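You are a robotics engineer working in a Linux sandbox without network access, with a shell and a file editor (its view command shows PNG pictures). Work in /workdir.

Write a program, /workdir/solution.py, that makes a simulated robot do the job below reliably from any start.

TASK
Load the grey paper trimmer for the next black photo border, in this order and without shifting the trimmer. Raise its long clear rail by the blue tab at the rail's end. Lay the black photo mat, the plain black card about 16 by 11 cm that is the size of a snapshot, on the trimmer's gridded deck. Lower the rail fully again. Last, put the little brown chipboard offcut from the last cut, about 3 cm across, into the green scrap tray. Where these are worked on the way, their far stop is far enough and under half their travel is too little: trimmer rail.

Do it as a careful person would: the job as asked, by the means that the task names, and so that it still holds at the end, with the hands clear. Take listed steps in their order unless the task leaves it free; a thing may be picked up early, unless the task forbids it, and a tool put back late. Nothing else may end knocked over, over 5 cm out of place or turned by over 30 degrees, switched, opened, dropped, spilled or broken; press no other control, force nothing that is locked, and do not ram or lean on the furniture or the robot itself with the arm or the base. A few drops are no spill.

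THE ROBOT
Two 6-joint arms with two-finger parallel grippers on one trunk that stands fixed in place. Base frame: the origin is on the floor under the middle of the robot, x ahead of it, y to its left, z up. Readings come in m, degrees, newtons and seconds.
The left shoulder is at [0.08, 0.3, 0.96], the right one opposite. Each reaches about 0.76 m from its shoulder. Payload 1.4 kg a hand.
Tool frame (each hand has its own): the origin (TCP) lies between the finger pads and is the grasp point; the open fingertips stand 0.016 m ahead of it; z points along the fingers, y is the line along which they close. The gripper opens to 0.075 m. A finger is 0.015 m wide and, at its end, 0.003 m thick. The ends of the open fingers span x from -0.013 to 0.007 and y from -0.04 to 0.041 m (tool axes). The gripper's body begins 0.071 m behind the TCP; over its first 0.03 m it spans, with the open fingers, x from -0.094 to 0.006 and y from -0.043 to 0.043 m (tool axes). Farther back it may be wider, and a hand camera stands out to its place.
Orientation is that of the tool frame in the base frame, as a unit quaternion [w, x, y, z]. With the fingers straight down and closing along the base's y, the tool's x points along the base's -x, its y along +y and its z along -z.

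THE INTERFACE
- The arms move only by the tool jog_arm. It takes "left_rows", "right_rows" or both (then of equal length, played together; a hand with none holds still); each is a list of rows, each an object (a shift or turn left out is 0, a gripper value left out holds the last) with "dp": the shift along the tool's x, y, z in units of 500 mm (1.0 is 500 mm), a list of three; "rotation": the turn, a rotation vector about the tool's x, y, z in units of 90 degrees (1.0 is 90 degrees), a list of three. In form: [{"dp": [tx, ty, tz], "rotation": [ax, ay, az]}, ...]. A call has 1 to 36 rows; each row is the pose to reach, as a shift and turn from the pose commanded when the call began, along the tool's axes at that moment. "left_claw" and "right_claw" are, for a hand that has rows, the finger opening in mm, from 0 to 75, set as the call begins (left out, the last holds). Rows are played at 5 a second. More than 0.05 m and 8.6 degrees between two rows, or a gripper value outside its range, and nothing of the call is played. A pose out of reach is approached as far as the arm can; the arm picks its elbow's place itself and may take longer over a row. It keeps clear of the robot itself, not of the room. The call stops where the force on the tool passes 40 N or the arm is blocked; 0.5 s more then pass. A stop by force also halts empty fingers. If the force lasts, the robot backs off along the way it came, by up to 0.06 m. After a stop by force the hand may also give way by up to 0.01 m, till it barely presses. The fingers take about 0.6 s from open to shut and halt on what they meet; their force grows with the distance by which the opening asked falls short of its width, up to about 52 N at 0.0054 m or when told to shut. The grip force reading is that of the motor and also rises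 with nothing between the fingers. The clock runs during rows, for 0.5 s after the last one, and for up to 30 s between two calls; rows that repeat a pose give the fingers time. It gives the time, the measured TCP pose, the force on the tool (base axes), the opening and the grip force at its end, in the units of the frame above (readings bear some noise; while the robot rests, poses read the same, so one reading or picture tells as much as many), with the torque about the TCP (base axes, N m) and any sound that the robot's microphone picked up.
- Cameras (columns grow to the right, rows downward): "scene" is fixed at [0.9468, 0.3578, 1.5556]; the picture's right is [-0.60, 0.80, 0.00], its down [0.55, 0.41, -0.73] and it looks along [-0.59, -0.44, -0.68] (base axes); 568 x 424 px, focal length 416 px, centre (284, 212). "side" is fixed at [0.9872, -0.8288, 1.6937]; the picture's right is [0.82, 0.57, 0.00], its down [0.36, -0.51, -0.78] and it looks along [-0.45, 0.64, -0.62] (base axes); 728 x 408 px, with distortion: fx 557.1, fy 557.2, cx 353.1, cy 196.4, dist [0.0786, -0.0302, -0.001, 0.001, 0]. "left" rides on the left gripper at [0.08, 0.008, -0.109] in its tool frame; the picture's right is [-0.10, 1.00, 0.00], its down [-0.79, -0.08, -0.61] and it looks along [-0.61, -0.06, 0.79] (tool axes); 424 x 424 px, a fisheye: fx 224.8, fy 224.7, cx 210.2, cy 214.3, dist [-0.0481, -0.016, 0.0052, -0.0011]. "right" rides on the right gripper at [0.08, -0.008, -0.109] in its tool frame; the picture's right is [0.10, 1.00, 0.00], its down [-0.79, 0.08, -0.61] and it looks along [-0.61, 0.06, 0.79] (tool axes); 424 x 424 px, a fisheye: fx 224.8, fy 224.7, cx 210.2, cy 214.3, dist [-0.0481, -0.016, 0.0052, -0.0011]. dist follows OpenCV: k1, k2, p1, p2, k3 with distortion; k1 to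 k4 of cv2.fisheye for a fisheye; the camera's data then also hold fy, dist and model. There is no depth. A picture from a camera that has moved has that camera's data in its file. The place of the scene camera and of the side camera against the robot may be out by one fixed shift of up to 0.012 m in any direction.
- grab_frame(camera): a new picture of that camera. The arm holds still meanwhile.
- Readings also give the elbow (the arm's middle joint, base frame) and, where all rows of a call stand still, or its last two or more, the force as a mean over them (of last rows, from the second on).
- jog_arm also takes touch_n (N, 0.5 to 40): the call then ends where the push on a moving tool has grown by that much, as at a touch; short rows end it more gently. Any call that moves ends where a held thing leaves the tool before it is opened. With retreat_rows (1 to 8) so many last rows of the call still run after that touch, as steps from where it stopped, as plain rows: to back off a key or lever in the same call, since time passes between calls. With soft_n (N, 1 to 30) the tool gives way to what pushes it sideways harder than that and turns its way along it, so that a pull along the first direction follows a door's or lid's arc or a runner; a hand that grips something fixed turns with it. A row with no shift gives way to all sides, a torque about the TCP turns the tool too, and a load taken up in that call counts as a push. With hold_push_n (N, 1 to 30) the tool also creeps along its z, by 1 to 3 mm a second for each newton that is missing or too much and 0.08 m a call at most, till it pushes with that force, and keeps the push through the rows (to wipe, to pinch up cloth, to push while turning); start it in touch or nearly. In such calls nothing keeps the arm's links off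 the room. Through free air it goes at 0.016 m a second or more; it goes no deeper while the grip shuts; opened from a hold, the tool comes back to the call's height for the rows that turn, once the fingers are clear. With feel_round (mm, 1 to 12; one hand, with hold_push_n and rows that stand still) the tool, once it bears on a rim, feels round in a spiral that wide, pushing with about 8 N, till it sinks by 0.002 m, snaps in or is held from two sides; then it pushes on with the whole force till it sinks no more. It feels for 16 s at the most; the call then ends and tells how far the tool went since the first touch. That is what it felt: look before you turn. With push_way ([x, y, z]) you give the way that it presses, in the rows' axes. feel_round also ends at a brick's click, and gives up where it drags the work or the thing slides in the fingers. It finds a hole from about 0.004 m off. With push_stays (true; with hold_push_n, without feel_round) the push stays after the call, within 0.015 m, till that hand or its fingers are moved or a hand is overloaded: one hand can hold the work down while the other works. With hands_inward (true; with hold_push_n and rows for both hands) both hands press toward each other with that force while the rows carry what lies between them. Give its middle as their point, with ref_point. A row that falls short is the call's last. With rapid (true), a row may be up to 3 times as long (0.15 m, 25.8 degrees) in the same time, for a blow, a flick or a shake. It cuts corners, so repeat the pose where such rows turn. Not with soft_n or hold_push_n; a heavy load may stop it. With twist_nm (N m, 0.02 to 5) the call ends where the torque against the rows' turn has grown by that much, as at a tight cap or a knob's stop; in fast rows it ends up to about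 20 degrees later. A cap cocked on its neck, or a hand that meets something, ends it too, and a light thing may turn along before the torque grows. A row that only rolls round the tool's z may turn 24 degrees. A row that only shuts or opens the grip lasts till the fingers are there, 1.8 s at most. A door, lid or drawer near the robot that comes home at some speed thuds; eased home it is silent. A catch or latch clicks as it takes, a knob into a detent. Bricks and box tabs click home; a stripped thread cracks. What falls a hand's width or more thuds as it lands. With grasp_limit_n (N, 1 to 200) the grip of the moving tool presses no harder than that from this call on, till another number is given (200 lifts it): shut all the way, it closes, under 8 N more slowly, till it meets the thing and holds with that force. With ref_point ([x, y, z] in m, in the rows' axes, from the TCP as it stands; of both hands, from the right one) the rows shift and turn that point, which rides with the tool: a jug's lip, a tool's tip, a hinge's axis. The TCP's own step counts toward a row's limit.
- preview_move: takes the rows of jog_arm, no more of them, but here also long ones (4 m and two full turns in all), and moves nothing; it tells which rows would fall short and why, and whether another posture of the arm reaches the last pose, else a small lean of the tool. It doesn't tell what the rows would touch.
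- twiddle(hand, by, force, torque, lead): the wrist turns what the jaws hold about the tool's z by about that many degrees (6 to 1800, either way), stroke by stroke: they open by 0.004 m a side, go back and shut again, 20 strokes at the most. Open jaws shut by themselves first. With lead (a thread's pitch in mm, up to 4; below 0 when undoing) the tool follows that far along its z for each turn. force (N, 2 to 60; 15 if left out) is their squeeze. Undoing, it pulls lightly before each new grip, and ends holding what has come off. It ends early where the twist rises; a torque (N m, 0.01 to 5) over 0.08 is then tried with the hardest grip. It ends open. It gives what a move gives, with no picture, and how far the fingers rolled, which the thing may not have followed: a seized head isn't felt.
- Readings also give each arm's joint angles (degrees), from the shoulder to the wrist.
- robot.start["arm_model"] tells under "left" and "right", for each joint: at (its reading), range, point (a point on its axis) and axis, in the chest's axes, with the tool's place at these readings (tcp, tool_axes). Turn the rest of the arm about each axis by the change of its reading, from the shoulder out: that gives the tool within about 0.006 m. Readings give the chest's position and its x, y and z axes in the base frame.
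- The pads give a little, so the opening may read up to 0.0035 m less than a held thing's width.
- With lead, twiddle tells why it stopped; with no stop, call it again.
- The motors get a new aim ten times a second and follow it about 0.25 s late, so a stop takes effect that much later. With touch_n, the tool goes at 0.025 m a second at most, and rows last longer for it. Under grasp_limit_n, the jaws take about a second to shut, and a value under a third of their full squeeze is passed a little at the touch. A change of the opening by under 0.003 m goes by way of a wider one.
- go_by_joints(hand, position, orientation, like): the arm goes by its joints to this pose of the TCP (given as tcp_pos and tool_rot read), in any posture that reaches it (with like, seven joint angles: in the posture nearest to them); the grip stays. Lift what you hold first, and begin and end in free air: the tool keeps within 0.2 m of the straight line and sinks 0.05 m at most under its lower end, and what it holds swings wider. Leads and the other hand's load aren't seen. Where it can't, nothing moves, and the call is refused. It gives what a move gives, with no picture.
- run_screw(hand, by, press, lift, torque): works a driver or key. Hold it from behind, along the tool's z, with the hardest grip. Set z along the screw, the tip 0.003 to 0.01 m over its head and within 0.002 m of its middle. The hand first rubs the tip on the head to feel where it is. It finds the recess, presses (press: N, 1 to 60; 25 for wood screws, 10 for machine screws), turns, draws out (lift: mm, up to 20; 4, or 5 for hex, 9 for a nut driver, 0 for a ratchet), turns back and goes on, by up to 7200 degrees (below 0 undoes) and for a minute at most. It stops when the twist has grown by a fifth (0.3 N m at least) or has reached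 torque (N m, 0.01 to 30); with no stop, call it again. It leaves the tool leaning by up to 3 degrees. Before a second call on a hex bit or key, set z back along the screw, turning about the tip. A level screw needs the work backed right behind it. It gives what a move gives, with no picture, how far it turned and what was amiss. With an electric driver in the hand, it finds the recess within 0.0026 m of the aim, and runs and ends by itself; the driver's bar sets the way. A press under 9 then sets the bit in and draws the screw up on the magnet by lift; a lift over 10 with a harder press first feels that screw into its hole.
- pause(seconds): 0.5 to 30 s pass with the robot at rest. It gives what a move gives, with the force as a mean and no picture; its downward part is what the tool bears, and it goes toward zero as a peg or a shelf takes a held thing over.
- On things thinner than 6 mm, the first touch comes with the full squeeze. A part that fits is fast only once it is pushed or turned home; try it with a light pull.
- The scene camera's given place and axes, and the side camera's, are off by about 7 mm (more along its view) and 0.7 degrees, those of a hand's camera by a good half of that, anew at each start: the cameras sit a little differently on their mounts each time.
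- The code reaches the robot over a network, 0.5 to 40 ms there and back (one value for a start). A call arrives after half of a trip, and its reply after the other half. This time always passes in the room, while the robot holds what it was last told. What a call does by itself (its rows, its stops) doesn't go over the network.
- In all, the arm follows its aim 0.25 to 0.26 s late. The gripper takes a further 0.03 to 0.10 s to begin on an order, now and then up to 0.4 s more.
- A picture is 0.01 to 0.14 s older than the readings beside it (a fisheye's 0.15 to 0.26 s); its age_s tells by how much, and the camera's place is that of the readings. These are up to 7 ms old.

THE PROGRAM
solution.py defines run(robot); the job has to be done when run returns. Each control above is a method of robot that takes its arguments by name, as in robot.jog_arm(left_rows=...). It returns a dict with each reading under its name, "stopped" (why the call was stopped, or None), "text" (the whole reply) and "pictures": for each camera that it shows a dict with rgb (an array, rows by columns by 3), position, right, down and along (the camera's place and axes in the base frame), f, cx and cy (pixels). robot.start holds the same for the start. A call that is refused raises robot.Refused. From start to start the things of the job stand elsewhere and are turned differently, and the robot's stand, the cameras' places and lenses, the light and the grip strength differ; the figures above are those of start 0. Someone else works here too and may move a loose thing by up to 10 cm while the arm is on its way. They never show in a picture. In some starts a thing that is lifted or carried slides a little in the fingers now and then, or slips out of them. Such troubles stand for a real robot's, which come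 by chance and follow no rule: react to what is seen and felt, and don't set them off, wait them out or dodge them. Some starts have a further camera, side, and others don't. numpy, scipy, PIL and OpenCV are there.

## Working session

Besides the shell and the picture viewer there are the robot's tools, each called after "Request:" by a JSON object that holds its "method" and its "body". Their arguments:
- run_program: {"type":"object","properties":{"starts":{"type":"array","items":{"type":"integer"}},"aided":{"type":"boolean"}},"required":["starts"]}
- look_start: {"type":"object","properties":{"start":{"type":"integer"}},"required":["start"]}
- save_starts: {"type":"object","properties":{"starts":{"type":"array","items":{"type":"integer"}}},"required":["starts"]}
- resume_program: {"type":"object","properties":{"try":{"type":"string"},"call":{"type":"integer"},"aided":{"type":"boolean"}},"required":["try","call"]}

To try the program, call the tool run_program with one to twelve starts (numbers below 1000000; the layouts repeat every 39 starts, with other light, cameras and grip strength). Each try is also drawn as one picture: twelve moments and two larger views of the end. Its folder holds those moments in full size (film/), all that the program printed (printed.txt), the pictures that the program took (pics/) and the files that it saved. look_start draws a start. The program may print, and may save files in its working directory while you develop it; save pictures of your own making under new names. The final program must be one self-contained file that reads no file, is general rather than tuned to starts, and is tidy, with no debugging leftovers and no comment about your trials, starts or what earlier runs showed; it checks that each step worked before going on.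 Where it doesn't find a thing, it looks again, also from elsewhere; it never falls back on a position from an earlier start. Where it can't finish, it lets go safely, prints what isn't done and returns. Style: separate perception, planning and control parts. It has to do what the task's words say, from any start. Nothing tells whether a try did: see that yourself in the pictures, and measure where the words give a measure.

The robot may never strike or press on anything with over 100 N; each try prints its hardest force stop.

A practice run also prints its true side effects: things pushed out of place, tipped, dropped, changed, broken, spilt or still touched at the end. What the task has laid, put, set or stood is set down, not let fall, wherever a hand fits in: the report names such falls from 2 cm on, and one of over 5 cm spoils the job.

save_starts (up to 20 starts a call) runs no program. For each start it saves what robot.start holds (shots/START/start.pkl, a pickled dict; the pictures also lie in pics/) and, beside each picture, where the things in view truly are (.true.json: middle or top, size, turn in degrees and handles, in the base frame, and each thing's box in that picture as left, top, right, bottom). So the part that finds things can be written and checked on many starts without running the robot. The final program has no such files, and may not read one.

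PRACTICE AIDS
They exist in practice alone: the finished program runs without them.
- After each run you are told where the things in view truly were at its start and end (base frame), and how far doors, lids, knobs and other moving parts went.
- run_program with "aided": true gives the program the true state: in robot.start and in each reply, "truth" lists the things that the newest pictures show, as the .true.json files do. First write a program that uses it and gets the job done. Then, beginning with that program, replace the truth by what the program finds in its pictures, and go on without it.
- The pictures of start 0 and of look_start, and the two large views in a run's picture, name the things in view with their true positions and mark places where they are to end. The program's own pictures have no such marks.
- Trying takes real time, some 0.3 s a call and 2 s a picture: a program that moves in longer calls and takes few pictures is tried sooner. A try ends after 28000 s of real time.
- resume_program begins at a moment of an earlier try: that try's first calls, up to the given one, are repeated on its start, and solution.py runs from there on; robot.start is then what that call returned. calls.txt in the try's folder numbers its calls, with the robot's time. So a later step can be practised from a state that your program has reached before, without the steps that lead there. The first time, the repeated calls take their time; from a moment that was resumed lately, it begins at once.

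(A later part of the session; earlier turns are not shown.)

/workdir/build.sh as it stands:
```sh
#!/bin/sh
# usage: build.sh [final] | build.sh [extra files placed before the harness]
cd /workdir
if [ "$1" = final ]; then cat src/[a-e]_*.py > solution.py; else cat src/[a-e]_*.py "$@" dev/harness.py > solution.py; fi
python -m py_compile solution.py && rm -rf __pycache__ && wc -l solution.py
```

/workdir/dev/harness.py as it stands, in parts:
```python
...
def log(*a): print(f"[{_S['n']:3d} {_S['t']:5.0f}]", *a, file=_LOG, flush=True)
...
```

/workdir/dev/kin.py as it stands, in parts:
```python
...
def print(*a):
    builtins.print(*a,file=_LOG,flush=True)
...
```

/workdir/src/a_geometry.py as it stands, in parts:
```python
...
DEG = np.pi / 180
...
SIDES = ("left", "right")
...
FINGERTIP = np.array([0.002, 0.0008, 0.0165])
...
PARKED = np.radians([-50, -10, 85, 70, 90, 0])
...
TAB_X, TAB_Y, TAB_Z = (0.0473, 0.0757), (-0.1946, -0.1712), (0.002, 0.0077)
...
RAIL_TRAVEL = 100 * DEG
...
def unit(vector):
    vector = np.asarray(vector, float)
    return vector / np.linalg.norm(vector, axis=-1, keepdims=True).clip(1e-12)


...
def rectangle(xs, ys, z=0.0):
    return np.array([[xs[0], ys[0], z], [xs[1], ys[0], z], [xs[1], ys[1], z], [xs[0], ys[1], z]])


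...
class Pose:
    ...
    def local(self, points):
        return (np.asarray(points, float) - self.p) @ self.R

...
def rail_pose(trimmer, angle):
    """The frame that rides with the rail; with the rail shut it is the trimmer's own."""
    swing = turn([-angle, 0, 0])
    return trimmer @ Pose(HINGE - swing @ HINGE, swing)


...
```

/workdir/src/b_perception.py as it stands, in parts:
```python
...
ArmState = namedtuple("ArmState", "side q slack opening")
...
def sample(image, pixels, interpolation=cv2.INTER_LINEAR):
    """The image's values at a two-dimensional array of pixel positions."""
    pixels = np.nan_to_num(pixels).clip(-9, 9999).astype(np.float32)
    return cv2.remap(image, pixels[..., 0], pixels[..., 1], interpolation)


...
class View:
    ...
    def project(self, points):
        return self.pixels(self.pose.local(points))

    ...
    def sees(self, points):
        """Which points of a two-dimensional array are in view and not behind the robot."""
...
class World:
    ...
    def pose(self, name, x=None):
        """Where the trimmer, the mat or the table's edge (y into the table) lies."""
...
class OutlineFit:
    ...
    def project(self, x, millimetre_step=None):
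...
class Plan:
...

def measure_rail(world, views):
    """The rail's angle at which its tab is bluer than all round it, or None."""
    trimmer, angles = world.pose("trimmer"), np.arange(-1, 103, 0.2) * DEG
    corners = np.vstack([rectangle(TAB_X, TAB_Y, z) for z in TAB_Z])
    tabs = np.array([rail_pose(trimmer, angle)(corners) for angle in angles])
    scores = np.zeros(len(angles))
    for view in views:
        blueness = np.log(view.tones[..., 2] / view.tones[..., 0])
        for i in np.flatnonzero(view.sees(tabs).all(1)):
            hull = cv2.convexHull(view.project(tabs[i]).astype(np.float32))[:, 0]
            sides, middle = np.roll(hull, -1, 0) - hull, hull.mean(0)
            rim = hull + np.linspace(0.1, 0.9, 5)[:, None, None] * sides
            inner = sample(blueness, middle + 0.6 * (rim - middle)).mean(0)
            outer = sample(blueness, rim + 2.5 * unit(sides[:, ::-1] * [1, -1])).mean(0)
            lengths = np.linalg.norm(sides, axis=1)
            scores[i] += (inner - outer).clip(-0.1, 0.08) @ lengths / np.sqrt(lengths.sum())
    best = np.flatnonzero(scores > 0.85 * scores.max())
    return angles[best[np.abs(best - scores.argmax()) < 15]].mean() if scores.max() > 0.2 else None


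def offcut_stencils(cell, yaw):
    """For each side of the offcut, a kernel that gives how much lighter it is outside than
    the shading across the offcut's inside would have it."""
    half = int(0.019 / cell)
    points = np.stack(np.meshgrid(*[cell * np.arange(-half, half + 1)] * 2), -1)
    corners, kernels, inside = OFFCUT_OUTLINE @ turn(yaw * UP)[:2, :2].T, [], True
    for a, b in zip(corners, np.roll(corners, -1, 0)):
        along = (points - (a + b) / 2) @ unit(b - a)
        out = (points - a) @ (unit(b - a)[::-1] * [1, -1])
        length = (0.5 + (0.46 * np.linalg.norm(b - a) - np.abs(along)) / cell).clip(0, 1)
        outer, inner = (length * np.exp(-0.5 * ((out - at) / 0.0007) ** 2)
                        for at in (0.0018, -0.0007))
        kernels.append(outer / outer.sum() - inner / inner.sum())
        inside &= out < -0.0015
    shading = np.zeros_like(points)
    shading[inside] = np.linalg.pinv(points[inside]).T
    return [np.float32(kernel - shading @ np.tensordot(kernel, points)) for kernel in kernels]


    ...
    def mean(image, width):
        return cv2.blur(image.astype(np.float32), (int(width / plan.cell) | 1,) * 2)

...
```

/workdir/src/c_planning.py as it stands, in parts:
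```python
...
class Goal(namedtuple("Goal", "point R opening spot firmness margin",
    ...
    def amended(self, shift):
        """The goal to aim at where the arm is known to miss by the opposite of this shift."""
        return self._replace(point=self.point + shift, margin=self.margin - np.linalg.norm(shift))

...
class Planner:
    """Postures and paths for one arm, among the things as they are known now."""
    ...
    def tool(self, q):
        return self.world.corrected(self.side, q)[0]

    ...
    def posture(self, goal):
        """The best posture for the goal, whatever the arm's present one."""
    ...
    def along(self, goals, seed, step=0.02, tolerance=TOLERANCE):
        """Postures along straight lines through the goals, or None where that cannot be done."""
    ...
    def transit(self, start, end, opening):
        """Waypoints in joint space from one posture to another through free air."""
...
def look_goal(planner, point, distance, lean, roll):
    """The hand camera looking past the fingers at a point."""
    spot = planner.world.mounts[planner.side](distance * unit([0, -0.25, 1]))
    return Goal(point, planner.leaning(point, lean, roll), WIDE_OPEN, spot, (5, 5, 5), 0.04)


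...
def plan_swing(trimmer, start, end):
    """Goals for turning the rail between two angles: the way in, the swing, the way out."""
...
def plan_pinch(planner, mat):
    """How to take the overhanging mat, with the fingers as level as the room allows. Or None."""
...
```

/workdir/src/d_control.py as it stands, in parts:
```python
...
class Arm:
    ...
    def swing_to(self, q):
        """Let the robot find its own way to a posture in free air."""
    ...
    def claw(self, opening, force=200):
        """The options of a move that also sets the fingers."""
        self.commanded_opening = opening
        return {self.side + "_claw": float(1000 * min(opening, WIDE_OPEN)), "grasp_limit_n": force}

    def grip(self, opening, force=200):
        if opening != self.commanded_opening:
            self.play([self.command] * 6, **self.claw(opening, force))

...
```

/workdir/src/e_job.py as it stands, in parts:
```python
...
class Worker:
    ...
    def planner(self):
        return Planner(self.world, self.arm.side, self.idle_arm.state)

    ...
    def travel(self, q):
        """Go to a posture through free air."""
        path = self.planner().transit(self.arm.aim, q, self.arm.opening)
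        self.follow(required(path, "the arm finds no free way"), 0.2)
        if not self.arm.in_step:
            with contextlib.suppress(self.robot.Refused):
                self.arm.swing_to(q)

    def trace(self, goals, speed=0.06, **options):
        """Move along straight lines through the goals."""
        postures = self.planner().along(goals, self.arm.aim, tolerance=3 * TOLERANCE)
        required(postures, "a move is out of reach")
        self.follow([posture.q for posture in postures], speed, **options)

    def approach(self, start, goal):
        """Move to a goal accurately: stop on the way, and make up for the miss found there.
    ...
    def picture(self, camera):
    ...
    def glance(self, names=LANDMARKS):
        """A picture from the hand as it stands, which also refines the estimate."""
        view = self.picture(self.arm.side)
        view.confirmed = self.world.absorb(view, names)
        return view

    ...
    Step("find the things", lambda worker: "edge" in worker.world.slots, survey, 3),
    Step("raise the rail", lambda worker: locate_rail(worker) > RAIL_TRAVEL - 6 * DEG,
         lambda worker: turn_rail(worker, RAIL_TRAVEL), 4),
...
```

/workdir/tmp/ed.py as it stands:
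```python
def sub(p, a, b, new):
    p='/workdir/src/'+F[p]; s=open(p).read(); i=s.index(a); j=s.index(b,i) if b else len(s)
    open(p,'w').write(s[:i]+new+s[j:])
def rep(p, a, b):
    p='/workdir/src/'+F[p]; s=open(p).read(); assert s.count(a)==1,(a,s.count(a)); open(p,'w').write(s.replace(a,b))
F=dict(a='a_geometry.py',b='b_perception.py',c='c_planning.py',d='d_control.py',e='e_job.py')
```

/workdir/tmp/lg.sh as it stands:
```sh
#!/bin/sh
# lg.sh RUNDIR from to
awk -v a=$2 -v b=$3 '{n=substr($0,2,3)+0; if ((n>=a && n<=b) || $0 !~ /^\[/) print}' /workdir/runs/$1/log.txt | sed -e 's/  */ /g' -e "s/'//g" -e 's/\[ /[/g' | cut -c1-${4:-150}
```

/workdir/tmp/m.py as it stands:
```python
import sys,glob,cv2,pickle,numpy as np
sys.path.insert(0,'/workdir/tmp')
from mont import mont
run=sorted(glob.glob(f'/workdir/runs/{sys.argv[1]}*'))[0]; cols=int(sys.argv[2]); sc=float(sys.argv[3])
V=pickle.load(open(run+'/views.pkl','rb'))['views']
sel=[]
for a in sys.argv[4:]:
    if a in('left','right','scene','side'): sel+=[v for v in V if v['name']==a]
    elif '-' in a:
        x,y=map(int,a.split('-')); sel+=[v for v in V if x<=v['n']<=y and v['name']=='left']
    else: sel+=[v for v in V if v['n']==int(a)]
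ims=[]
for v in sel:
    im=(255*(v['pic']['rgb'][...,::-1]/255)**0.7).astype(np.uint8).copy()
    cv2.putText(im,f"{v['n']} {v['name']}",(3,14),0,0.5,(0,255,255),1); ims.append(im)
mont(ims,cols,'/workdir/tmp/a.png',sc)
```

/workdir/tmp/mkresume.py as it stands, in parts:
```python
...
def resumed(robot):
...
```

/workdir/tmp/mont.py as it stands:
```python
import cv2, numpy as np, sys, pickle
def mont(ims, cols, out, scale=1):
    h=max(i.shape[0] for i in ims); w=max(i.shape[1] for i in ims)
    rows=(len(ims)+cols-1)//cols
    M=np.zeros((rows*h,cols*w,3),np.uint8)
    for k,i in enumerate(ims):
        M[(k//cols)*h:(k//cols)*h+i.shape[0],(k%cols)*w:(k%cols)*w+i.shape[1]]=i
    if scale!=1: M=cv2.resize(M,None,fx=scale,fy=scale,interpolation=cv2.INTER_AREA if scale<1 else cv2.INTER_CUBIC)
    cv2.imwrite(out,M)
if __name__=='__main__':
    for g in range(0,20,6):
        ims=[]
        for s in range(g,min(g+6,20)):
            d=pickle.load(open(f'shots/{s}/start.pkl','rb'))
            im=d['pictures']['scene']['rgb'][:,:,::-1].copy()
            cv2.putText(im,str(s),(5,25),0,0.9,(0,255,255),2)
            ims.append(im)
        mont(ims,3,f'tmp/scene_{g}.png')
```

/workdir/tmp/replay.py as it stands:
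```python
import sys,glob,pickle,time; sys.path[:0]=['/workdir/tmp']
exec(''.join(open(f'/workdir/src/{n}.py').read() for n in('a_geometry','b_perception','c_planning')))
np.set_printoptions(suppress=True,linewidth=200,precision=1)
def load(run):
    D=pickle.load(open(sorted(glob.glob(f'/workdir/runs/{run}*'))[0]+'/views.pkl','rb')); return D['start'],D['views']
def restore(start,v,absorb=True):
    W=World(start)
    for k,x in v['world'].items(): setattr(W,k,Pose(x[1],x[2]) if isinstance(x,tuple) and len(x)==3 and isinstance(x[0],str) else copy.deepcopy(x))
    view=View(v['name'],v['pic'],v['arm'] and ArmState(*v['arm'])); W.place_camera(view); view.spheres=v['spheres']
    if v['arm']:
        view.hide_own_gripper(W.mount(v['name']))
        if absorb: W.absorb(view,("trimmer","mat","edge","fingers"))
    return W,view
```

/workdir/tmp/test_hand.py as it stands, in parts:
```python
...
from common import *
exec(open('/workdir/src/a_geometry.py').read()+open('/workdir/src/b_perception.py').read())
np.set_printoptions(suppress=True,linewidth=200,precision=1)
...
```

View /workdir/tmp/a.png

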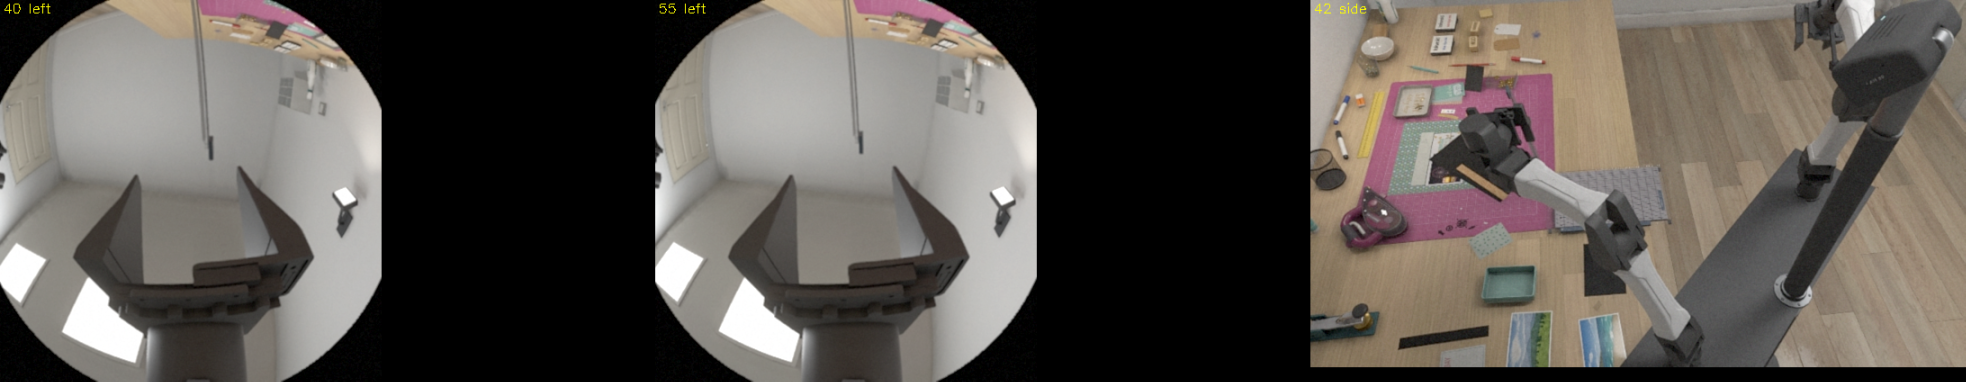

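```bash
cd /workdir/tmp && cat > rl_data.py <<'EOF'
from replay import *
import os
R=[]
for run in sorted(os.listdir('/workdir/runs')):
    if run[:3] not in ('032','036','037','038','041') and run[:3]<'042': continue
    try: D=pickle.load(open(f'/workdir/runs/{run}/views.pkl','rb'))
    except FileNotFoundError: continue
    start,V=D['start'],D['views']
    if 'arm_model' not in start: continue
    for i,v in enumerate(V):
        if v['where'].endswith('locate_rail>glance'):
            R.append((run,v['n'],{k:(x if k!='pictures' else {s:x[s] for s in SIDES}) for k,x in start.items() if k not in('truth','text')},V[i:i+3]))
pickle.dump(R,open('rl.pkl','wb')); print(len(R))
EOF
python rl_data.py; cat > rl_t.py <<'EOF'
from replay import *
import inspect
src=open('/workdir/src/b_perception.py').read(); s=src[src.index('def measure_rail'):]; s=s[:s.index('    best = np.flat')]+'    return angles,scores\n'; exec(s.replace('measure_rail','sc'))
for run,n,start,V in pickle.load(open('rl.pkl','rb')):
    W,view=restore(start,V[0]); views=[view]+[restore(start,u)[1] for u in V[1:]]
    exp=W.rail_angle/DEG; S=[sc(W,[u]) for u in views]; a=S[0][0]/DEG; near=np.abs(a-min(exp,99.3))<2
    tot=sum(s[1] for s in S)
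    if tot[~near].max()>0.6*tot[near].max() or tot[near].max()<0.35: print(run,n,exp,*[f"{s[near].max():.2f}/{s[~near].max():.2f}@{a[~near][s[~near].argmax()]:.0f}" for s in [x[1] for x in S]+[tot]])
EOF
python rl_t.py
```

```text
147
032_start0 22 0.0 0.87/0.41@2 0.50/0.34@2 0.56/0.50@2 1.92/1.25@2
032_start0 96 0.0 0.87/0.43@2 0.50/0.34@2 0.56/0.54@2 1.92/1.31@2
032_start1 22 0.0 0.86/0.36@2 0.64/0.68@72 0.51/0.33@2 2.01/1.30@2
032_start1 97 0.0 0.86/0.43@2 0.64/0.68@72 0.51/0.36@2 2.01/1.42@2
032_start41 22 0.0 0.87/0.39@2 0.64/0.66@63 0.49/0.37@2 2.00/1.24@2
032_start41 96 0.0 0.86/0.47@2 0.64/0.66@63 0.49/0.41@2 2.00/1.41@2
032_start50 22 0.0 0.86/0.32@10 0.60/0.63@93 0.51/0.39@2 1.98/1.22@2
032_start50 96 0.0 0.86/0.41@2 0.60/0.63@93 0.52/0.42@2 1.97/1.40@2
032_start54 95 0.0 0.88/0.45@2 0.53/0.41@2 0.45/0.36@2 1.86/1.23@2
032_start8 22 0.0 0.87/0.42@2 0.59/0.56@2 0.48/0.37@2 1.94/1.34@2
032_start8 95 0.0 0.87/0.48@2 0.59/0.59@2 0.48/0.40@2 1.94/1.47@2
036_start105 39 100.0 0.15/0.14@59 0.64/0.64@101 0.58/0.55@53 1.00/0.93@101
036_start105 81 100.0 0.20/0.14@59 0.61/0.63@102 0.58/0.55@53 1.02/0.92@102
036_start106 22 0.0 0.88/0.42@2 0.62/0.59@2 0.51/0.30@2 2.00/1.31@2
036_start106 96 0.0 0.88/0.49@2 0.62/0.62@2 0.51/0.34@2 2.00/1.46@2
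036_start81 97 0.0 0.88/0.43@2 0.54/0.59@96 0.50/0.39@2 1.92/1.19@2
036_start82 22 0.0 0.86/0.42@2 0.58/0.53@2 0.55/0.51@2 1.99/1.46@2
036_start82 96 0.0 0.87/0.46@2 0.58/0.58@2 0.55/0.55@2 2.00/1.59@2
036_start84 22 0.0 0.86/0.36@2 0.52/0.39@2 0.62/0.58@2 2.00/1.34@2
036_start84 95 0.0 0.86/0.36@2 0.53/0.41@2 0.62/0.55@2 2.00/1.32@2
036_start85 22 0.0 0.87/0.44@2 0.55/0.50@2 0.46/0.42@2 1.87/1.36@2
036_start85 97 0.0 0.87/0.43@2 0.55/0.52@2 0.46/0.45@2 1.87/1.40@2
036_start87 22 0.0 0.85/0.39@2 0.66/0.66@3 0.46/0.25@2 1.97/1.30@2
036_start87 95 0.0 0.85/0.47@2 0.66/0.66@3 0.46/0.31@2 1.97/1.44@2
036_start88 22 0.0 0.87/0.41@2 0.53/0.26@2 0.59/0.55@2 1.99/1.23@2
036_start88 97 0.0 0.87/0.48@2 0.53/0.31@2 0.59/0.59@2 1.99/1.39@2
037_start46 22 0.0 0.87/0.40@2 0.52/0.37@2 0.55/0.51@57 1.94/1.17@2
037_start46 97 0.0 0.87/0.43@2 0.52/0.41@2 0.55/0.49@57 1.94/1.26@2
037_start52 22 0.0 0.85/0.34@2 0.66/0.66@2 0.51/0.42@2 2.02/1.41@2
037_start52 94 0.0 0.85/0.37@2 0.66/0.66@2 0.51/0.41@2 2.02/1.44@2
037_start55 22 0.0 0.87/0.43@2 0.63/0.68@84 0.48/0.38@2 1.99/1.39@2
037_start55 97 0.0 0.87/0.46@2 0.64/0.68@84 0.49/0.43@2 1.99/1.50@2
037_start60 22 0.0 0.86/0.35@2 0.61/0.59@2 0.48/0.39@2 1.95/1.32@2
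037_start60 39 100.0 0.09/0.22@97 0.64/0.64@97 0.54/0.54@97 1.27/1.40@97
037_start60 95 0.0 0.86/0.39@2 0.61/0.60@2 0.48/0.41@2 1.95/1.41@2
037_start71 22 0.0 0.86/0.34@2 0.47/0.36@2 0.54/0.42@2 1.86/1.12@2
037_start71 39 100.0 0.13/0.13@59 0.56/0.29@97 0.24/0.47@82 0.76/0.49@83
037_start71 96 0.0 0.85/0.43@2 0.47/0.40@2 0.54/0.44@2 1.86/1.27@2
037_start85 22 0.0 0.87/0.39@2 0.55/0.50@2 0.46/0.42@2 1.87/1.31@2
037_start85 97 0.0 0.87/0.48@2 0.55/0.53@2 0.46/0.45@2 1.87/1.46@2
037_start93 22 0.0 0.86/0.33@11 0.00/0.27@21 0.61/0.61@89 1.47/0.90@2
038_start132 39 100.0 0.02/0.21@95 0.30/0.48@95 0.11/0.54@95 0.35/1.23@95
038_start132 203 0.0 0.87/0.46@2 0.00/0.42@99 0.47/0.45@2 1.33/0.90@2
038_start42 22 0.0 0.88/0.43@2 0.67/0.51@2 0.51/0.32@65 2.04/1.25@2
038_start42 97 0.0 0.88/0.38@2 0.67/0.58@2 0.51/0.33@65 2.05/1.28@2
038_start43 22 0.0 0.86/0.41@2 0.45/0.21@2 0.65/0.65@2 1.95/1.27@2
038_start43 96 0.0 0.86/0.41@2 0.45/0.25@2 0.65/0.65@2 1.95/1.31@2
038_start44 22 0.0 0.88/0.48@2 0.55/0.49@2 0.48/0.41@2 1.90/1.38@2
038_start44 97 0.0 0.87/0.42@2 0.55/0.51@2 0.48/0.42@2 1.89/1.35@2
038_start45 22 0.0 0.87/0.45@2 0.63/0.56@83 0.48/0.37@2 1.98/1.35@2
038_start45 39 100.0 0.02/0.29@96 0.56/0.69@97 0.38/0.65@96 0.87/1.62@96
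038_start45 95 0.0 0.87/0.43@2 0.63/0.57@83 0.48/0.37@2 1.98/1.37@2
038_start48 22 0.0 0.86/0.37@2 0.54/0.36@2 0.64/0.65@3 2.04/1.37@2
038_start48 95 0.0 0.86/0.42@2 0.54/0.37@2 0.64/0.65@4 2.04/1.44@2
038_start49 22 0.0 0.87/0.46@2 0.51/0.28@2 0.63/0.51@2 2.01/1.24@2
038_start49 97 0.0 0.87/0.48@2 0.51/0.37@2 0.64/0.63@2 2.02/1.48@2
038_start99 22 0.0 0.86/0.45@2 0.00/0.26@39 0.51/0.51@102 1.37/0.86@2
038_start99 39 100.0 0.23/0.14@59 0.57/0.57@101 0.49/0.53@102 1.24/1.10@102
038_start99 80 100.0 0.19/0.13@59 0.57/0.57@101 0.50/0.53@102 1.21/1.10@102
038_start99 95 0.0 0.86/0.47@2 0.00/0.34@39 0.51/0.51@102 1.37/0.90@2
041_start1051 22 0.0 0.87/0.42@2 0.65/0.65@2 0.50/0.22@2 2.01/1.29@2
041_start1051 96 0.0 0.87/0.50@2 0.65/0.65@2 0.50/0.30@2 2.01/1.45@2
041_start171 22 0.0 0.87/0.45@2 0.47/0.42@2 0.00/0.26@36 1.34/0.88@2
041_start171 97 0.0 0.88/0.47@2 0.47/0.45@2 0.00/0.25@93 1.35/0.92@2
041_start2053 22 0.0 0.86/0.31@10 0.64/0.64@3 0.51/0.45@2 2.01/1.38@2
041_start2053 98 0.0 0.86/0.39@2 0.64/0.64@3 0.51/0.47@2 2.01/1.50@2
041_start3056 22 0.0 0.86/0.40@2 0.50/0.40@2 0.65/0.60@67 2.01/1.40@2
041_start3056 96 0.0 0.86/0.42@2 0.50/0.41@2 0.65/0.62@2 2.01/1.45@2
041_start4057 40 100.0 0.19/0.13@59 0.51/0.40@80 0.47/0.13@82 0.39/0.41@94
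041_start4057 55 100.0 0.33/0.12@60 0.49/0.41@70 0.27/0.34@96 0.43/0.43@70
041_start5058 127 0.0 0.87/0.37@2 0.65/0.65@2 0.50/0.33@2 2.01/1.34@2
041_start6059 96 0.0 0.86/0.44@2 0.54/0.39@97 0.67/0.67@68 2.06/1.39@2
041_start7061 22 0.0 0.87/0.47@2 0.54/0.48@101 0.65/0.68@103 2.07/1.51@2
041_start7061 39 100.0 0.18/0.14@60 0.68/0.38@93 0.71/0.71@103 1.44/0.96@103
041_start7061 127 0.0 0.87/0.48@2 0.54/0.43@2 0.65/0.71@103 2.07/1.56@2
```

```bash
cd /workdir/tmp && cat > e1.py <<'EOF'
from ed import *
sub('b', 'def measure_rail(', 'def offcut_stencils', '''def tab_contrasts(view, tabs):
    """For each set of the tab's corners, how much bluer and darker it is than all round it."""
    tint, contrasts = np.log(view.tones) @ np.float32([-1.25, 0, 1]), np.zeros(len(tabs))
    for i in np.flatnonzero(view.sees(tabs).all(1)):
        hull = cv2.convexHull(view.project(tabs[i]).astype(np.float32))[:, 0]
        sides, middle = np.roll(hull, -1, 0) - hull, hull.mean(0)
        rim = hull + np.linspace(0.1, 0.9, 5)[:, None, None] * sides
        inner = sample(tint, middle + 0.6 * (rim - middle)).mean(0)
        outer = sample(tint, rim + 2.5 * unit(sides[:, ::-1] * [1, -1])).mean(0)
        lengths = np.linalg.norm(sides, axis=1)
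        contrasts[i] = np.tanh((inner - outer) / 0.12) @ lengths / lengths.sum()
    return contrasts.clip(0)


def measure_rail(world, views):
    """The rail's angle, or None. All views tell roughly where its tab is, the first exactly."""
    trimmer, angles = world.pose("trimmer"), np.arange(-2, 103, 0.2) * DEG
    corners = np.vstack([rectangle(TAB_X, TAB_Y, z) for z in TAB_Z])
    tabs = np.array([rail_pose(trimmer, angle)(corners) for angle in angles])
    near, *far = (tab_contrasts(view, tabs) for view in views)
    scores = near + cv2.dilate(np.array(far), np.ones((1, 15))).mean(0) + 0.1 * np.mean(far, 0)
    best = np.flatnonzero(scores > scores.max() - 0.1)
    return angles[best[np.abs(best - scores.argmax()) < 15]].mean() if scores.max() > 0.6 else None


''')
EOF
python e1.py; cat > rl_t.py <<'EOF'
from replay import *
src=open('/workdir/src/b_perception.py').read(); s=src[src.index('def measure_rail'):]; s=s[:s.index('    best = np.flat')]+'    return angles,scores,near\n'; exec(s.replace('measure_rail','sc'))
R=[]
for run,n,start,V in pickle.load(open('rl.pkl','rb')):
    W,view=restore(start,V[0]); views=[view]+[restore(start,u)[1] for u in V[1:]]
    exp=W.rail_angle/DEG; row=[exp]
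    for vs in (views,views[:2]):
        a,s,nr=sc(W,vs); a=a/DEG; m=measure_rail(W,vs); m=-9 if m is None else m/DEG; near=np.abs(a-m)<3
        row+=[m,s.max(),s.max()-s[~near].max(),nr[near].max(initial=0)]
    R.append(row)
    if abs(row[1]-min(exp,99.3))>(1.5 if exp else 0.6) or abs(row[1]-row[5])>0.5 or min(row[3],row[7])<0.2: print(run,n,np.round(row,2).tolist())
R=np.array(R); np.set_printoptions(precision=2)
for m in (R[:,0]==0,R[:,0]>0): print(np.percentile(R[m],[0,5,50,95,100],axis=0))
EOF
python rl_t.py | tail -32
```

```text
036_start105 39 [100.0, 99.3, 1.33, 0.58, 0.64, 100.5, 0.99, 0.59, 0.64]
037_start60 39 [100.0, 96.6, 1.81, 1.29, 0.74, 96.6, 1.83, 0.79, 0.74]
038_start132 39 [100.0, 95.0, 1.52, 1.22, 0.59, 95.0, 1.4, 0.94, 0.59]
038_start45 39 [100.0, 96.2, 1.85, 1.35, 0.77, 96.2, 1.85, 1.16, 0.77]
[[0.   0.1  1.22 0.83 0.98 0.1  0.98 0.35 0.98]
 [0.   0.26 1.5  0.98 0.98 0.2  0.99 0.59 0.98]
 [0.   0.3  1.96 1.25 0.99 0.3  2.03 1.16 0.99]
 [0.   0.5  2.06 1.44 0.99 0.5  2.07 1.6  0.99]
 [0.   0.5  2.07 1.52 0.99 0.5  2.08 1.69 0.99]]
[[ 95.1   94.1    1.33   0.57   0.44  94.1    0.99   0.59   0.44]
 [ 98.77  96.49   1.36   0.91   0.65  96.49   1.37   0.69   0.65]
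 [100.    99.5    1.76   1.29   0.76  99.5    1.76   1.11   0.76]
 [100.   100.3    1.88   1.47   0.84 100.37   1.89   1.49   0.84]
 [100.   100.6    1.92   1.51   0.87 100.6    1.91   1.63   0.87]]
```

```bash
cd /workdir/tmp && ./lg.sh 038_start45 31 38 130 | grep -v absorb; cat > r4.py <<'EOF'
from replay import *
start,V=load('038_start45'); v=[v for v in V if v['n']==28][0]; W,view=restore(start,v); W.rail_angle=None
P=Planner(W,'left',ArmState('right',PARKED,0,0.075)); T=W.pose('trimmer')
wi,sw,wo=plan_swing(T,0,RAIL_TRAVEL); p=P.along([wi[-1],*sw],view.arm.q); p2=P.along([sw[-1],*wo],p[-1].q)
rail=rail_pose(T,RAIL_TRAVEL)
for x in p2: t=P.tool(x.q); print(np.degrees(x.q), rail.local(t(FINGERTIP+[0,0.028,0]))*1e3, rail.local(t(FINGERTIP-[0,0.028,0]))*1e3, (t.R[:,2]@rail.R)*100)
W.rail_angle=RAIL_TRAVEL; P=Planner(W,'left',ArmState('right',PARKED,0,0.075))
q=P.posture(look_goal(P,T([0,-0.05,0]),0.27,25*DEG,0)).q; path=P.transit(p2[-1].q,q,0.056)
for a in np.linspace(p2[-1].q,path[0],6): t=P.tool(a); print(rail.local(t(FINGERTIP+[0,0.028,0]))*1e3)
EOF
python r4.py
```

```text
[31 71] turn_rail>trace l tip [63.6 -38.3 312.4] miss [2.4 -279.7 -68.7] F [-0.6, -2.2, -3.6] w 28.1 0.6 
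[32 78] turn_rail>trace l tip [64.8 241.4 379.3] miss [0.2 -0.5 1.8] F [-3.2, -4.9, -1.4] w 28.1 0.0 
[33 80] turn_rail>grip l tip [64.6 241.3 378.6] miss [-0. -0.5 1.1] F [-0.6, -1.5, -0.8] w 56.3 0.1 
[34 83] turn_rail>trace l tip [-9.8 234.4 376.7] miss [0.6 -0.1 -2.3] F [3.4, 3.0, 0.8] w 56.3 0.0 
[35 89] locate_rail>look_at>travel l tip [-78.8 -52.3 107.2] miss [0.7 -0.3 -0.1] F [-0.3, 1.0, 1.4] w 56.3 0.1 
[36 91] locate_rail>look_at>grip l tip [-79.2 -52.3 106.7] miss [0.2 -0.3 -0.6] F [-0.3, 1.0, 0.6] w 75.1 0.1 
[38 97] locate_rail>travel l tip [-33.5 213.7 382.5] miss [0.8 1. 0.2] F [0.8, -1.3, -2.1] w 75.1 0.0 
[-50.9  26.6  72.2   2.4  30.3   1. ] [  62.9 -182.7   42.2] [  55.2 -183.6  -13.2] [ 98.3  11.9 -13.8]
[-50.2  25.   74.1   2.2  31.1  -0.2] [  63.  -183.4   34.6] [  55.3 -183.2  -20.9] [ 98.3  12.2 -13.6]
[-52.   22.2  77.8   2.   29.3  -1. ] [  44.2 -183.4   34.6] [  36.5 -183.2  -20.8] [ 98.3  12.3 -13.6]
[-54.   19.6  81.2   2.1  27.4  -1.9] [  25.5 -183.4   34.6] [  17.8 -183.2  -20.8] [ 98.3  12.3 -13.6]
[-56.   17.2  84.1   2.5  25.4  -3. ] [   6.7 -183.4   34.6] [  -1.  -183.2  -20.8] [ 98.3  12.2 -13.6]
[-58.2  15.   86.7   3.4  23.3  -4.3] [ -12.  -183.4   34.6] [ -19.7 -183.2  -20.8] [ 98.3  12.2 -13.6]
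[ -12.  -183.4   34.6]
[ -16.5 -163.4   13.3]
[ -27.3 -140.4   -9.8]
[ -44.6 -115.9  -34.5]
[-68.4 -90.9 -60. ]
[-98.5 -66.9 -85.7]
```

```bash
cd /workdir && cat > solution.py <<'EOF'
def run(robot):
    for i in range(3):
        r = robot.grab_frame(camera="scene")
        print([(t['name'], t.get('now')) for t in r['truth'] if 'rail' in t['name']], r['t'])
        robot.pause(seconds=4)
EOF
```

```text
(no output)
```

Request:
{"method": "resume_program", "body": {"try": "038_start45", "call": 33, "aided": true}}

```text
start 45: the program crashed; ended at 80 s after 1 calls; force stops 0; side effects: trimmer rail is still touched; picture: runs/042_start45/film.png
truly, at the start (base frame, m): trimmer rail middle [0.522, 0.37, 0.774], turned to -0.0 degrees (shut 0.0, open 100.0); black photo mat middle [0.23, 0.41, 0.762], its own corners [[0.148, 0.358, 0.76], [0.308, 0.352, 0.76], [0.312, 0.462, 0.76], [0.152, 0.468, 0.76]], 100% lying open; trimmer deck top [0.467, 0.38, 0.771], turned 0.0 degrees; chipboard offcut middle [0.146, 0.483, 0.761], turned 60.0 degrees; green scrap tray middle [0.202, 0.605, 0.775], turned -68.0 degrees; swing-out ruler middle [0.357, 0.395, 0.768], turned to 0.0 degrees (shut 0.0, open 90.0); paper trimmer middle [0.462, 0.384, 0.77], turned 0.0 degrees; width stop middle [0.48, 0.545, 0.779], slid to 0.0 (shut 0.0, open 0.09); beach snapshot middle [0.02, 0.43, 0.762], its own corners [[-0.052, 0.374, 0.76], [0.099, 0.384, 0.76], [0.092, 0.486, 0.76], [-0.059, 0.476, 0.761]], 100% lying open; fern card middle [0.35, 0.718, 0.763], its own corners [[0.343, 0.655, 0.76], [0.409, 0.693, 0.763], [0.358, 0.781, 0.762], [0.292, 0.743, 0.76]], 100% lying open
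truly, at the end (base frame, m): trimmer rail middle [0.522, 0.576, 0.971], turned to 97.4 degrees (shut 0.0, open 100.0); black photo mat middle [0.23, 0.41, 0.762], its own corners [[0.148, 0.358, 0.76], [0.308, 0.352, 0.76], [0.312, 0.462, 0.76], [0.152, 0.468, 0.76]], 100% lying open; trimmer deck top [0.467, 0.38, 0.771], turned 0.0 degrees; chipboard offcut middle [0.146, 0.483, 0.761], turned 60.0 degrees; green scrap tray middle [0.202, 0.605, 0.775], turned -68.0 degrees; width stop middle [0.48, 0.545, 0.779], slid to 0.0 (shut 0.0, open 0.09); orange wheel-print strip middle [0.564, 0.756, 0.766], its own corners [[0.504, 0.675, 0.765], [0.642, 0.823, 0.766], [0.625, 0.838, 0.766], [0.487, 0.69, 0.765]], 100% lying open; hooked white snippet middle [0.412, 0.735, 0.763], its own corners [[0.41, 0.73, 0.763], [0.412, 0.731, 0.763], [0.416, 0.739, 0.763], [0.411, 0.741, 0.763]], 100% lying open; big sheet of black cardstock middle [0.648, 0.752, 0.764], its own corners [[0.479, 0.698, 0.765], [0.623, 0.576, 0.763], [0.817, 0.806, 0.763], [0.673, 0.928, 0.765]], 100% lying open; black feather die-cut middle [0.4, 0.772, 0.763], turned 20.0 degrees; fern card middle [0.35, 0.718, 0.763], its own corners [[0.343, 0.655, 0.76], [0.409, 0.693, 0.763], [0.358, 0.781, 0.762], [0.292, 0.743, 0.76]], 100% lying open; black compass die-cut middle [0.417, 0.802, 0.763], turned -3.0 degrees; paper trimmer middle [0.463, 0.384, 0.77], turned 0.0 degrees
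truly, parts that move: trimmer rail turns from 0 (shut) to 100 (open) degrees: -0 at the start, -0 to 99.5 on the way, 97.4 at the end; swing-out ruler turns from 0 (shut) to 90 (open) degrees: 0 at the start, 0 to 0 on the way, 0 at the end; width stop slides from 0 (shut) to 90 (open) mm: 0 at the start, 0 to 0 on the way, 0 at the end
Traceback (most recent call last):
  File "solution.py", line 4, in run
    print([(t['name'], t.get('now')) for t in r['truth'] if 'rail' in t['name']], r['t'])
                                                                                  ~^^^^^
KeyError: 't'
```

```bash
cd /workdir && sed -i 's/locate_rail(worker) > RAIL_TRAVEL - 6 \* DEG/locate_rail(worker) > RAIL_TRAVEL - 10 * DEG/' src/e_job.py && ./build.sh && cd tmp && ./lg.sh 041_start5058 54 74 130 | grep -v -E "absorb left m |find_mat|plan_carry|look_at|on_deck" ; ./lg.sh 041_start7061 60 68 130 | grep -v -E "absorb left m |find_mat|plan_carry"; python m.py 041_start5058 3 0.8 54 59 74
```

```text
1911 solution.py
[54 147] absorb left tmef -> tmef [0. 0.2 -0. ]
[54 147] plan_pinch => ([1.2 1.1 0.9 1.4 2.2 0.5], (G52, G52, G52), (G52)..6, P[-388.1 -316.7] 45) 13.7s
[55 164] pinch_mat>grip l tip [-241.2 -87.9 101.3] miss [0.2 -0.5 1.1] F [1.5, -2.2, 0.1] w 55.0 0.1 
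[56 166] pinch_mat>travel l tip [-179.8 -141.5 66. ] miss [-0.4 0.1 -0.3] F [-1.3, 6.4, 1.0] w 55.0 0.0 
[57 166] absorb left tmef -> tmf [0. -0.4 -0.4]
[58 169] pinch_mat>trace l tip [-180.8 -142. 18.6] miss [-1.3 -0.5 0.2] F [-0.1, 0.9, 1.3] w 55.0 0.1 
[59 169] absorb left tmef -> tmf [0.2 -0.2 -0.2]
[60 171] pinch_mat>approach>trace l tip [-181.6 -131.2 2.1] miss [-1.8 0.9 -2.3] F [-1.2, 0.8, 1.9] w 55.0 0.0 
[61 173] pinch_mat>approach>trace l tip [-179.7 -125.1 -4.9] miss [-1.1 -0.2 -0.7] F [0.4, -1.7, 0.6] w 55.0 0.1 
[62 176] pinch_mat>grip l tip [-180.9 -123.6 -7.4] miss [-2.4 1.2 -3.3] F [-1.0, -0.1, -0.2] w 25.0 0.1 
[63 177] pinch_mat>trace l tip [-181.3 -122. -0.9] miss [-2.7 0.8 -1.1] F [0.8, -3.0, -1.2] w 20.0 0.2 
[64 179] pinch_mat>trace l tip [-180.2 -118.4 13.6] miss [-1.5 0.6 -2.1] F [1.7, -5.3, -0.6] w 15.0 0.0 
[65 180] pinch_mat>trace l tip [-179.9 -112.8 28.6] miss [-1.3 -0.1 -2.4] F [1.1, -5.6, -1.9] w 10.0 0.1 
[66 182] pinch_mat>trace l tip [-179.8 -103.4 43.7] miss [-1.2 1. -0.8] F [1.0, -1.6, -1.5] w 5.5 0.0 
[67 184] pinch_mat>trace l tip [-180.6 -95. 55.6] miss [-2. -0.1 -1.2] F [1.2, -5.7, -1.8] w 0.0 14.8 
[68 185] SETBACK the fingers missed the mat
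[70 189] _b>back_off l tip [-180.1 -118.3 87.6] miss [0. -0. 0.5] F [-0.6, 0.6, -1.5] w 0.0 14.9 
[71 191] _b>back_off l tip [-179.8 -117.1 115.9] miss [0.2 1.1 -1.7] F [0.9, -0.6, -2.2] w 0.0 14.7 
[74 196] absorb left tmef -> tmef [-0. -0.1 -0. ]
[74 196] plan_pinch => None 0.0s
[74 196] plan_pinch => ([1.2 1.1 0.8 1.4 2.2 0.5], (G52, G52, G52), (G52)..6, P[-387.9 -317.1] 45) 17.4s
[74 196] plan_slide_to_edge => (0.000, [0.9 0.6 1.7 0.8 1.6 -0.9], (G90, G90), P[-209.9 -91.6] 183) 17.9s
[60 172] pinch_mat>approach>trace l tip [-179.5 -133.7 3.6] miss [-0.9 -1.4 -0.3] F [0.7, -5.9, -0.4] w 54.8 0.1 
[61 174] pinch_mat>approach>trace l tip [-179.2 -123. -6.4] miss [-1.2 0. -0.7] F [0.4, -5.3, -1.9] w 54.8 0.0 
[62 177] pinch_mat>grip l tip [-175.2 -122.5 -2.6] miss [2.6 0.4 3.3] F [3.2, -10.5, -1.8] w 22.9 0.0 
[63 180] pinch_mat>trace l tip [-179.4 -117.9 0.5] miss [-1.5 3. 1.7] F [2.1, -10.0, -1.5] w 17.4 0.2 
[64 182] pinch_mat>trace l tip [-181.2 -114.9 14.4] miss [-3.3 2.2 0.1] F [-0.4, -1.8, -1.1] w 15.5 0.0 
[65 183] pinch_mat>trace l tip [-179.7 -109.6 27.9] miss [-1.7 1.4 -1.6] F [1.3, -1.4, -1.0] w 10.4 0.0 
[66 185] pinch_mat>trace l tip [-178.8 -103.2 41.2] miss [-1. -0.2 -1.8] F [1.6, -6.7, -1.3] w 5.2 0.0 
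[67 186] pinch_mat>trace l tip [-178.5 -93.3 52.7] miss [-0.6 -0.1 -2.4] F [1.9, -5.7, -1.2] w 0.0 20.4 
[68 188] SETBACK the fingers missed the mat
```

View /workdir/tmp/a.png

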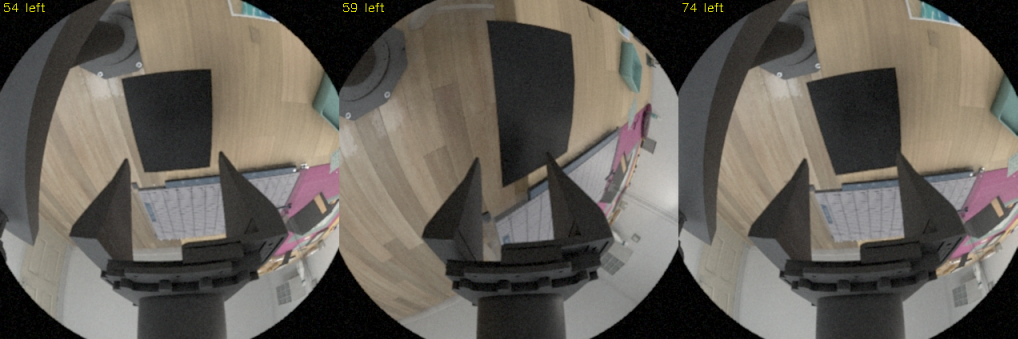

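```bash
cd /workdir/tmp && cat > b1.py <<'EOF'
def run(robot):
    w=resumed(robot); w.arm.swing_to(w.arm.q); worker=w
    pinch=plan_pinch(w.planner(), w.world.pose("mat"))
    arm, (above, before, around) = worker.arm, pinch.way_in
    arm.grip(around.opening); worker.travel(pinch.q); worker.glance(); worker.trace([above, before], 0.05); worker.glance()
    amendment = worker.approach(before, around).point - around.point
    w.picture("left")
    arm.grip(pinch.stages[0].opening, 30); w.picture("left")
    for stage in pinch.stages[1:]:
        with contextlib.suppress(Setback):
            worker.trace([stage.amended(amendment)], **arm.claw(stage.opening, 30))
        w.picture("left")
EOF
python mkresume.py 041_start5058 54 b1.py
```

```text
1934 solution.py
```

Request:
{"method": "resume_program", "body": {"try": "041_start5058", "call": 54, "aided": true}}

```text
start 5058: the program ran to its end; ended at 184 s after 21 calls; force stops 0; side effects: none; picture: runs/043_start5058/film.png
truly, at the start (base frame, m): trimmer rail middle [0.56, -0.108, 0.774], turned to -0.0 degrees (shut 0.0, open 100.0); black photo mat middle [0.382, 0.127, 0.762], its own corners [[0.287, 0.148, 0.76], [0.396, 0.031, 0.76], [0.477, 0.106, 0.76], [0.368, 0.223, 0.76]], 100% lying open; trimmer deck top [0.528, -0.061, 0.771], turned -45.0 degrees; chipboard offcut middle [0.31, 0.204, 0.761], turned -45.0 degrees; green scrap tray middle [0.504, 0.279, 0.775], turned -157.0 degrees; hills snapshot middle [0.392, 0.392, 0.762], its own corners [[0.304, 0.415, 0.76], [0.405, 0.302, 0.76], [0.481, 0.37, 0.76], [0.38, 0.483, 0.76]], 100% lying open; beach snapshot middle [0.247, 0.29, 0.762], its own corners [[0.157, 0.301, 0.76], [0.271, 0.202, 0.76], [0.338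, 0.279, 0.76], [0.224, 0.378, 0.761]], 100% lying open; rubber brayer middle [0.353, 0.531, 0.772], turned -42.0 degrees; journal card middle [0.477, 0.527, 0.761], its own corners [[0.415, 0.515, 0.76], [0.471, 0.464, 0.76], [0.54, 0.539, 0.76], [0.483, 0.59, 0.76]], 100% lying open; narrow black mat middle [0.562, 0.513, 0.761], its own corners [[0.48, 0.446, 0.76], [0.501, 0.426, 0.76], [0.644, 0.579, 0.76], [0.623, 0.599, 0.76]], 100% lying open; paper trimmer middle [0.528, -0.055, 0.77], turned -45.0 degrees; swing-out ruler middle [0.461, 0.027, 0.768], turned to 0.0 degrees (shut 0.0, open 90.0); rubber roller middle [0.403, 0.587, 0.776], turned to -0.1 degrees (shut 0.0, open 360.0); fern card middle [0.685, 0.26, 0.763], its own corners [[0.635, 0.221, 0.76], [0.708, 0.201, 0.763], [0.735, 0.3, 0.762], [0.662, 0.319, 0.76]], 100% lying open; width stop middle [0.654, 0.046, 0.779], slid to 0.0 (shut 0.0, open 0.09); black feather die-cut middle [0.758, 0.263, 0.763], turned -25.0 degrees
truly, at the end (base frame, m): trimmer rail middle [0.71, 0.042, 0.97], turned to 99.1 degrees (shut 0.0, open 100.0); black photo mat middle [0.333, 0.044, 0.762], its own corners [[0.237, 0.058, 0.76], [0.354, -0.051, 0.76], [0.429, 0.03, 0.76], [0.312, 0.139, 0.76]], 100% lying open; trimmer deck top [0.528, -0.061, 0.771], turned -45.0 degrees; chipboard offcut middle [0.31, 0.204, 0.761], turned -45.0 degrees; green scrap tray middle [0.504, 0.279, 0.775], turned -157.0 degrees; swing-out ruler middle [0.461, 0.027, 0.768], turned to 0.0 degrees (shut 0.0, open 90.0); paper trimmer middle [0.528, -0.056, 0.77], turned -45.0 degrees; beach snapshot middle [0.247, 0.29, 0.762], its own corners [[0.157, 0.301, 0.76], [0.271, 0.202, 0.76], [0.338, 0.279, 0.76], [0.224, 0.378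, 0.761]], 100% lying open; width stop middle [0.654, 0.046, 0.779], slid to 0.0 (shut 0.0, open 0.09); hills snapshot middle [0.392, 0.392, 0.762], its own corners [[0.304, 0.415, 0.76], [0.405, 0.302, 0.76], [0.481, 0.37, 0.76], [0.38, 0.483, 0.76]], 100% lying open
truly, parts that move: trimmer rail turns from 0 (shut) to 100 (open) degrees: -0 at the start, -0 to 99.1 on the way, 99.1 at the end; swing-out ruler turns from 0 (shut) to 90 (open) degrees: 0 at the start, 0 to 0 on the way, 0 at the end; rubber roller turns from 0 (shut) to 360 (open) degrees: -0.1 at the start, -0.1 to -0.1 on the way, -0.1 at the end; width stop slides from 0 (shut) to 90 (open) mm: 0 at the start, 0 to 0 on the way, 0 at the end
```

```bash
cd /workdir/tmp && ./lg.sh 043_start5058 4 43 130 | grep -v -E "absorb|trimmer|offcut|tray|locate_rail"; python m.py 043_start5058 6 0.55 12 14 16 18 20 22
```

```text
[4 165] TRUE black photo mat {centre: [0.315, 0.027, 0.762], top_z: 0.764, yaw: -47, cz: [-1, -1, 0, 0]}
[5 167] trace l tip [-180.8 -140.8 18.3] miss [-1.2 0.2 -0. ] F [0.0, 3.0, 1.1] w 55.0 0.0 
[7 169] approach>trace l tip [-181.3 -131.4 2.8] miss [-1.5 0.4 -1.5] F [-1.6, 2.3, 1.5] w 55.0 0.0 
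[8 171] approach>trace l tip [-179.8 -123.8 -5.5] miss [-0.9 0.1 -0.4] F [0.9, -3.1, -0.7] w 55.0 0.1 
[10 175] grip l tip [-179.8 -120. -5. ] miss [-1.2 3.5 -0.2] F [-0.2, -1.5, -0.7] w 23.9 1.2 
[11 175] TRUE black photo mat {centre: [0.315, 0.025, 0.761], top_z: 0.767, yaw: -47, cz: [0, 6, 0, 0]}
[12 177] trace l tip [-180.3 -119.3 0.4] miss [-1.6 2.4 0.6] F [1.6, -6.0, -1.9] w 18.5 0.0 
[13 177] TRUE black photo mat {centre: [0.318, 0.029, 0.763], top_z: 0.771, yaw: -48, cz: [3, 11, 0, 0]}
[14 179] trace l tip [-180.3 -115.9 14. ] miss [-1.5 2.1 -1.2] F [2.1, -6.1, -2.4] w 15.6 0.0 
[15 179] TRUE black photo mat {centre: [0.33, 0.04, 0.765], top_z: 0.769, yaw: -44, cz: [2, 6, 0, 0]}
[16 180] trace l tip [-180.2 -111.7 28.4] miss [-1.3 0.2 -1.9] F [0.1, -3.6, -1.8] w 10.7 0.0 
[17 180] TRUE black photo mat {centre: [0.333, 0.044, 0.762], top_z: 0.764, yaw: -43, cz: [0, 0, 0, 0]}
[18 182] trace l tip [-179.6 -103.9 40.9] miss [-0.6 -0.2 -3. ] F [1.6, -4.1, -2.4] w 5.2 0.0 
[20 184] trace l tip [-181.1 -94.7 54. ] miss [-2.3 -0.7 -2.2] F [1.8, -5.7, -1.6] w 0.0 17.7 
[21 184] END cpu 13Traceback (most recent call last):
  File "/workdir/tmp/m.py", line 16, in <module>
    mont(ims,cols,'/workdir/tmp/a.png',sc)
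    ~~~~^^^^^^^^^^^^^^^^^^^^^^^^^^^^^^^^^^
  File "/workdir/tmp/mont.py", line 3, in mont
    h=max(i.shape[0] for i in ims); w=max(i.shape[1] for i in ims)
ValueError: max() iterable argument is empty
```

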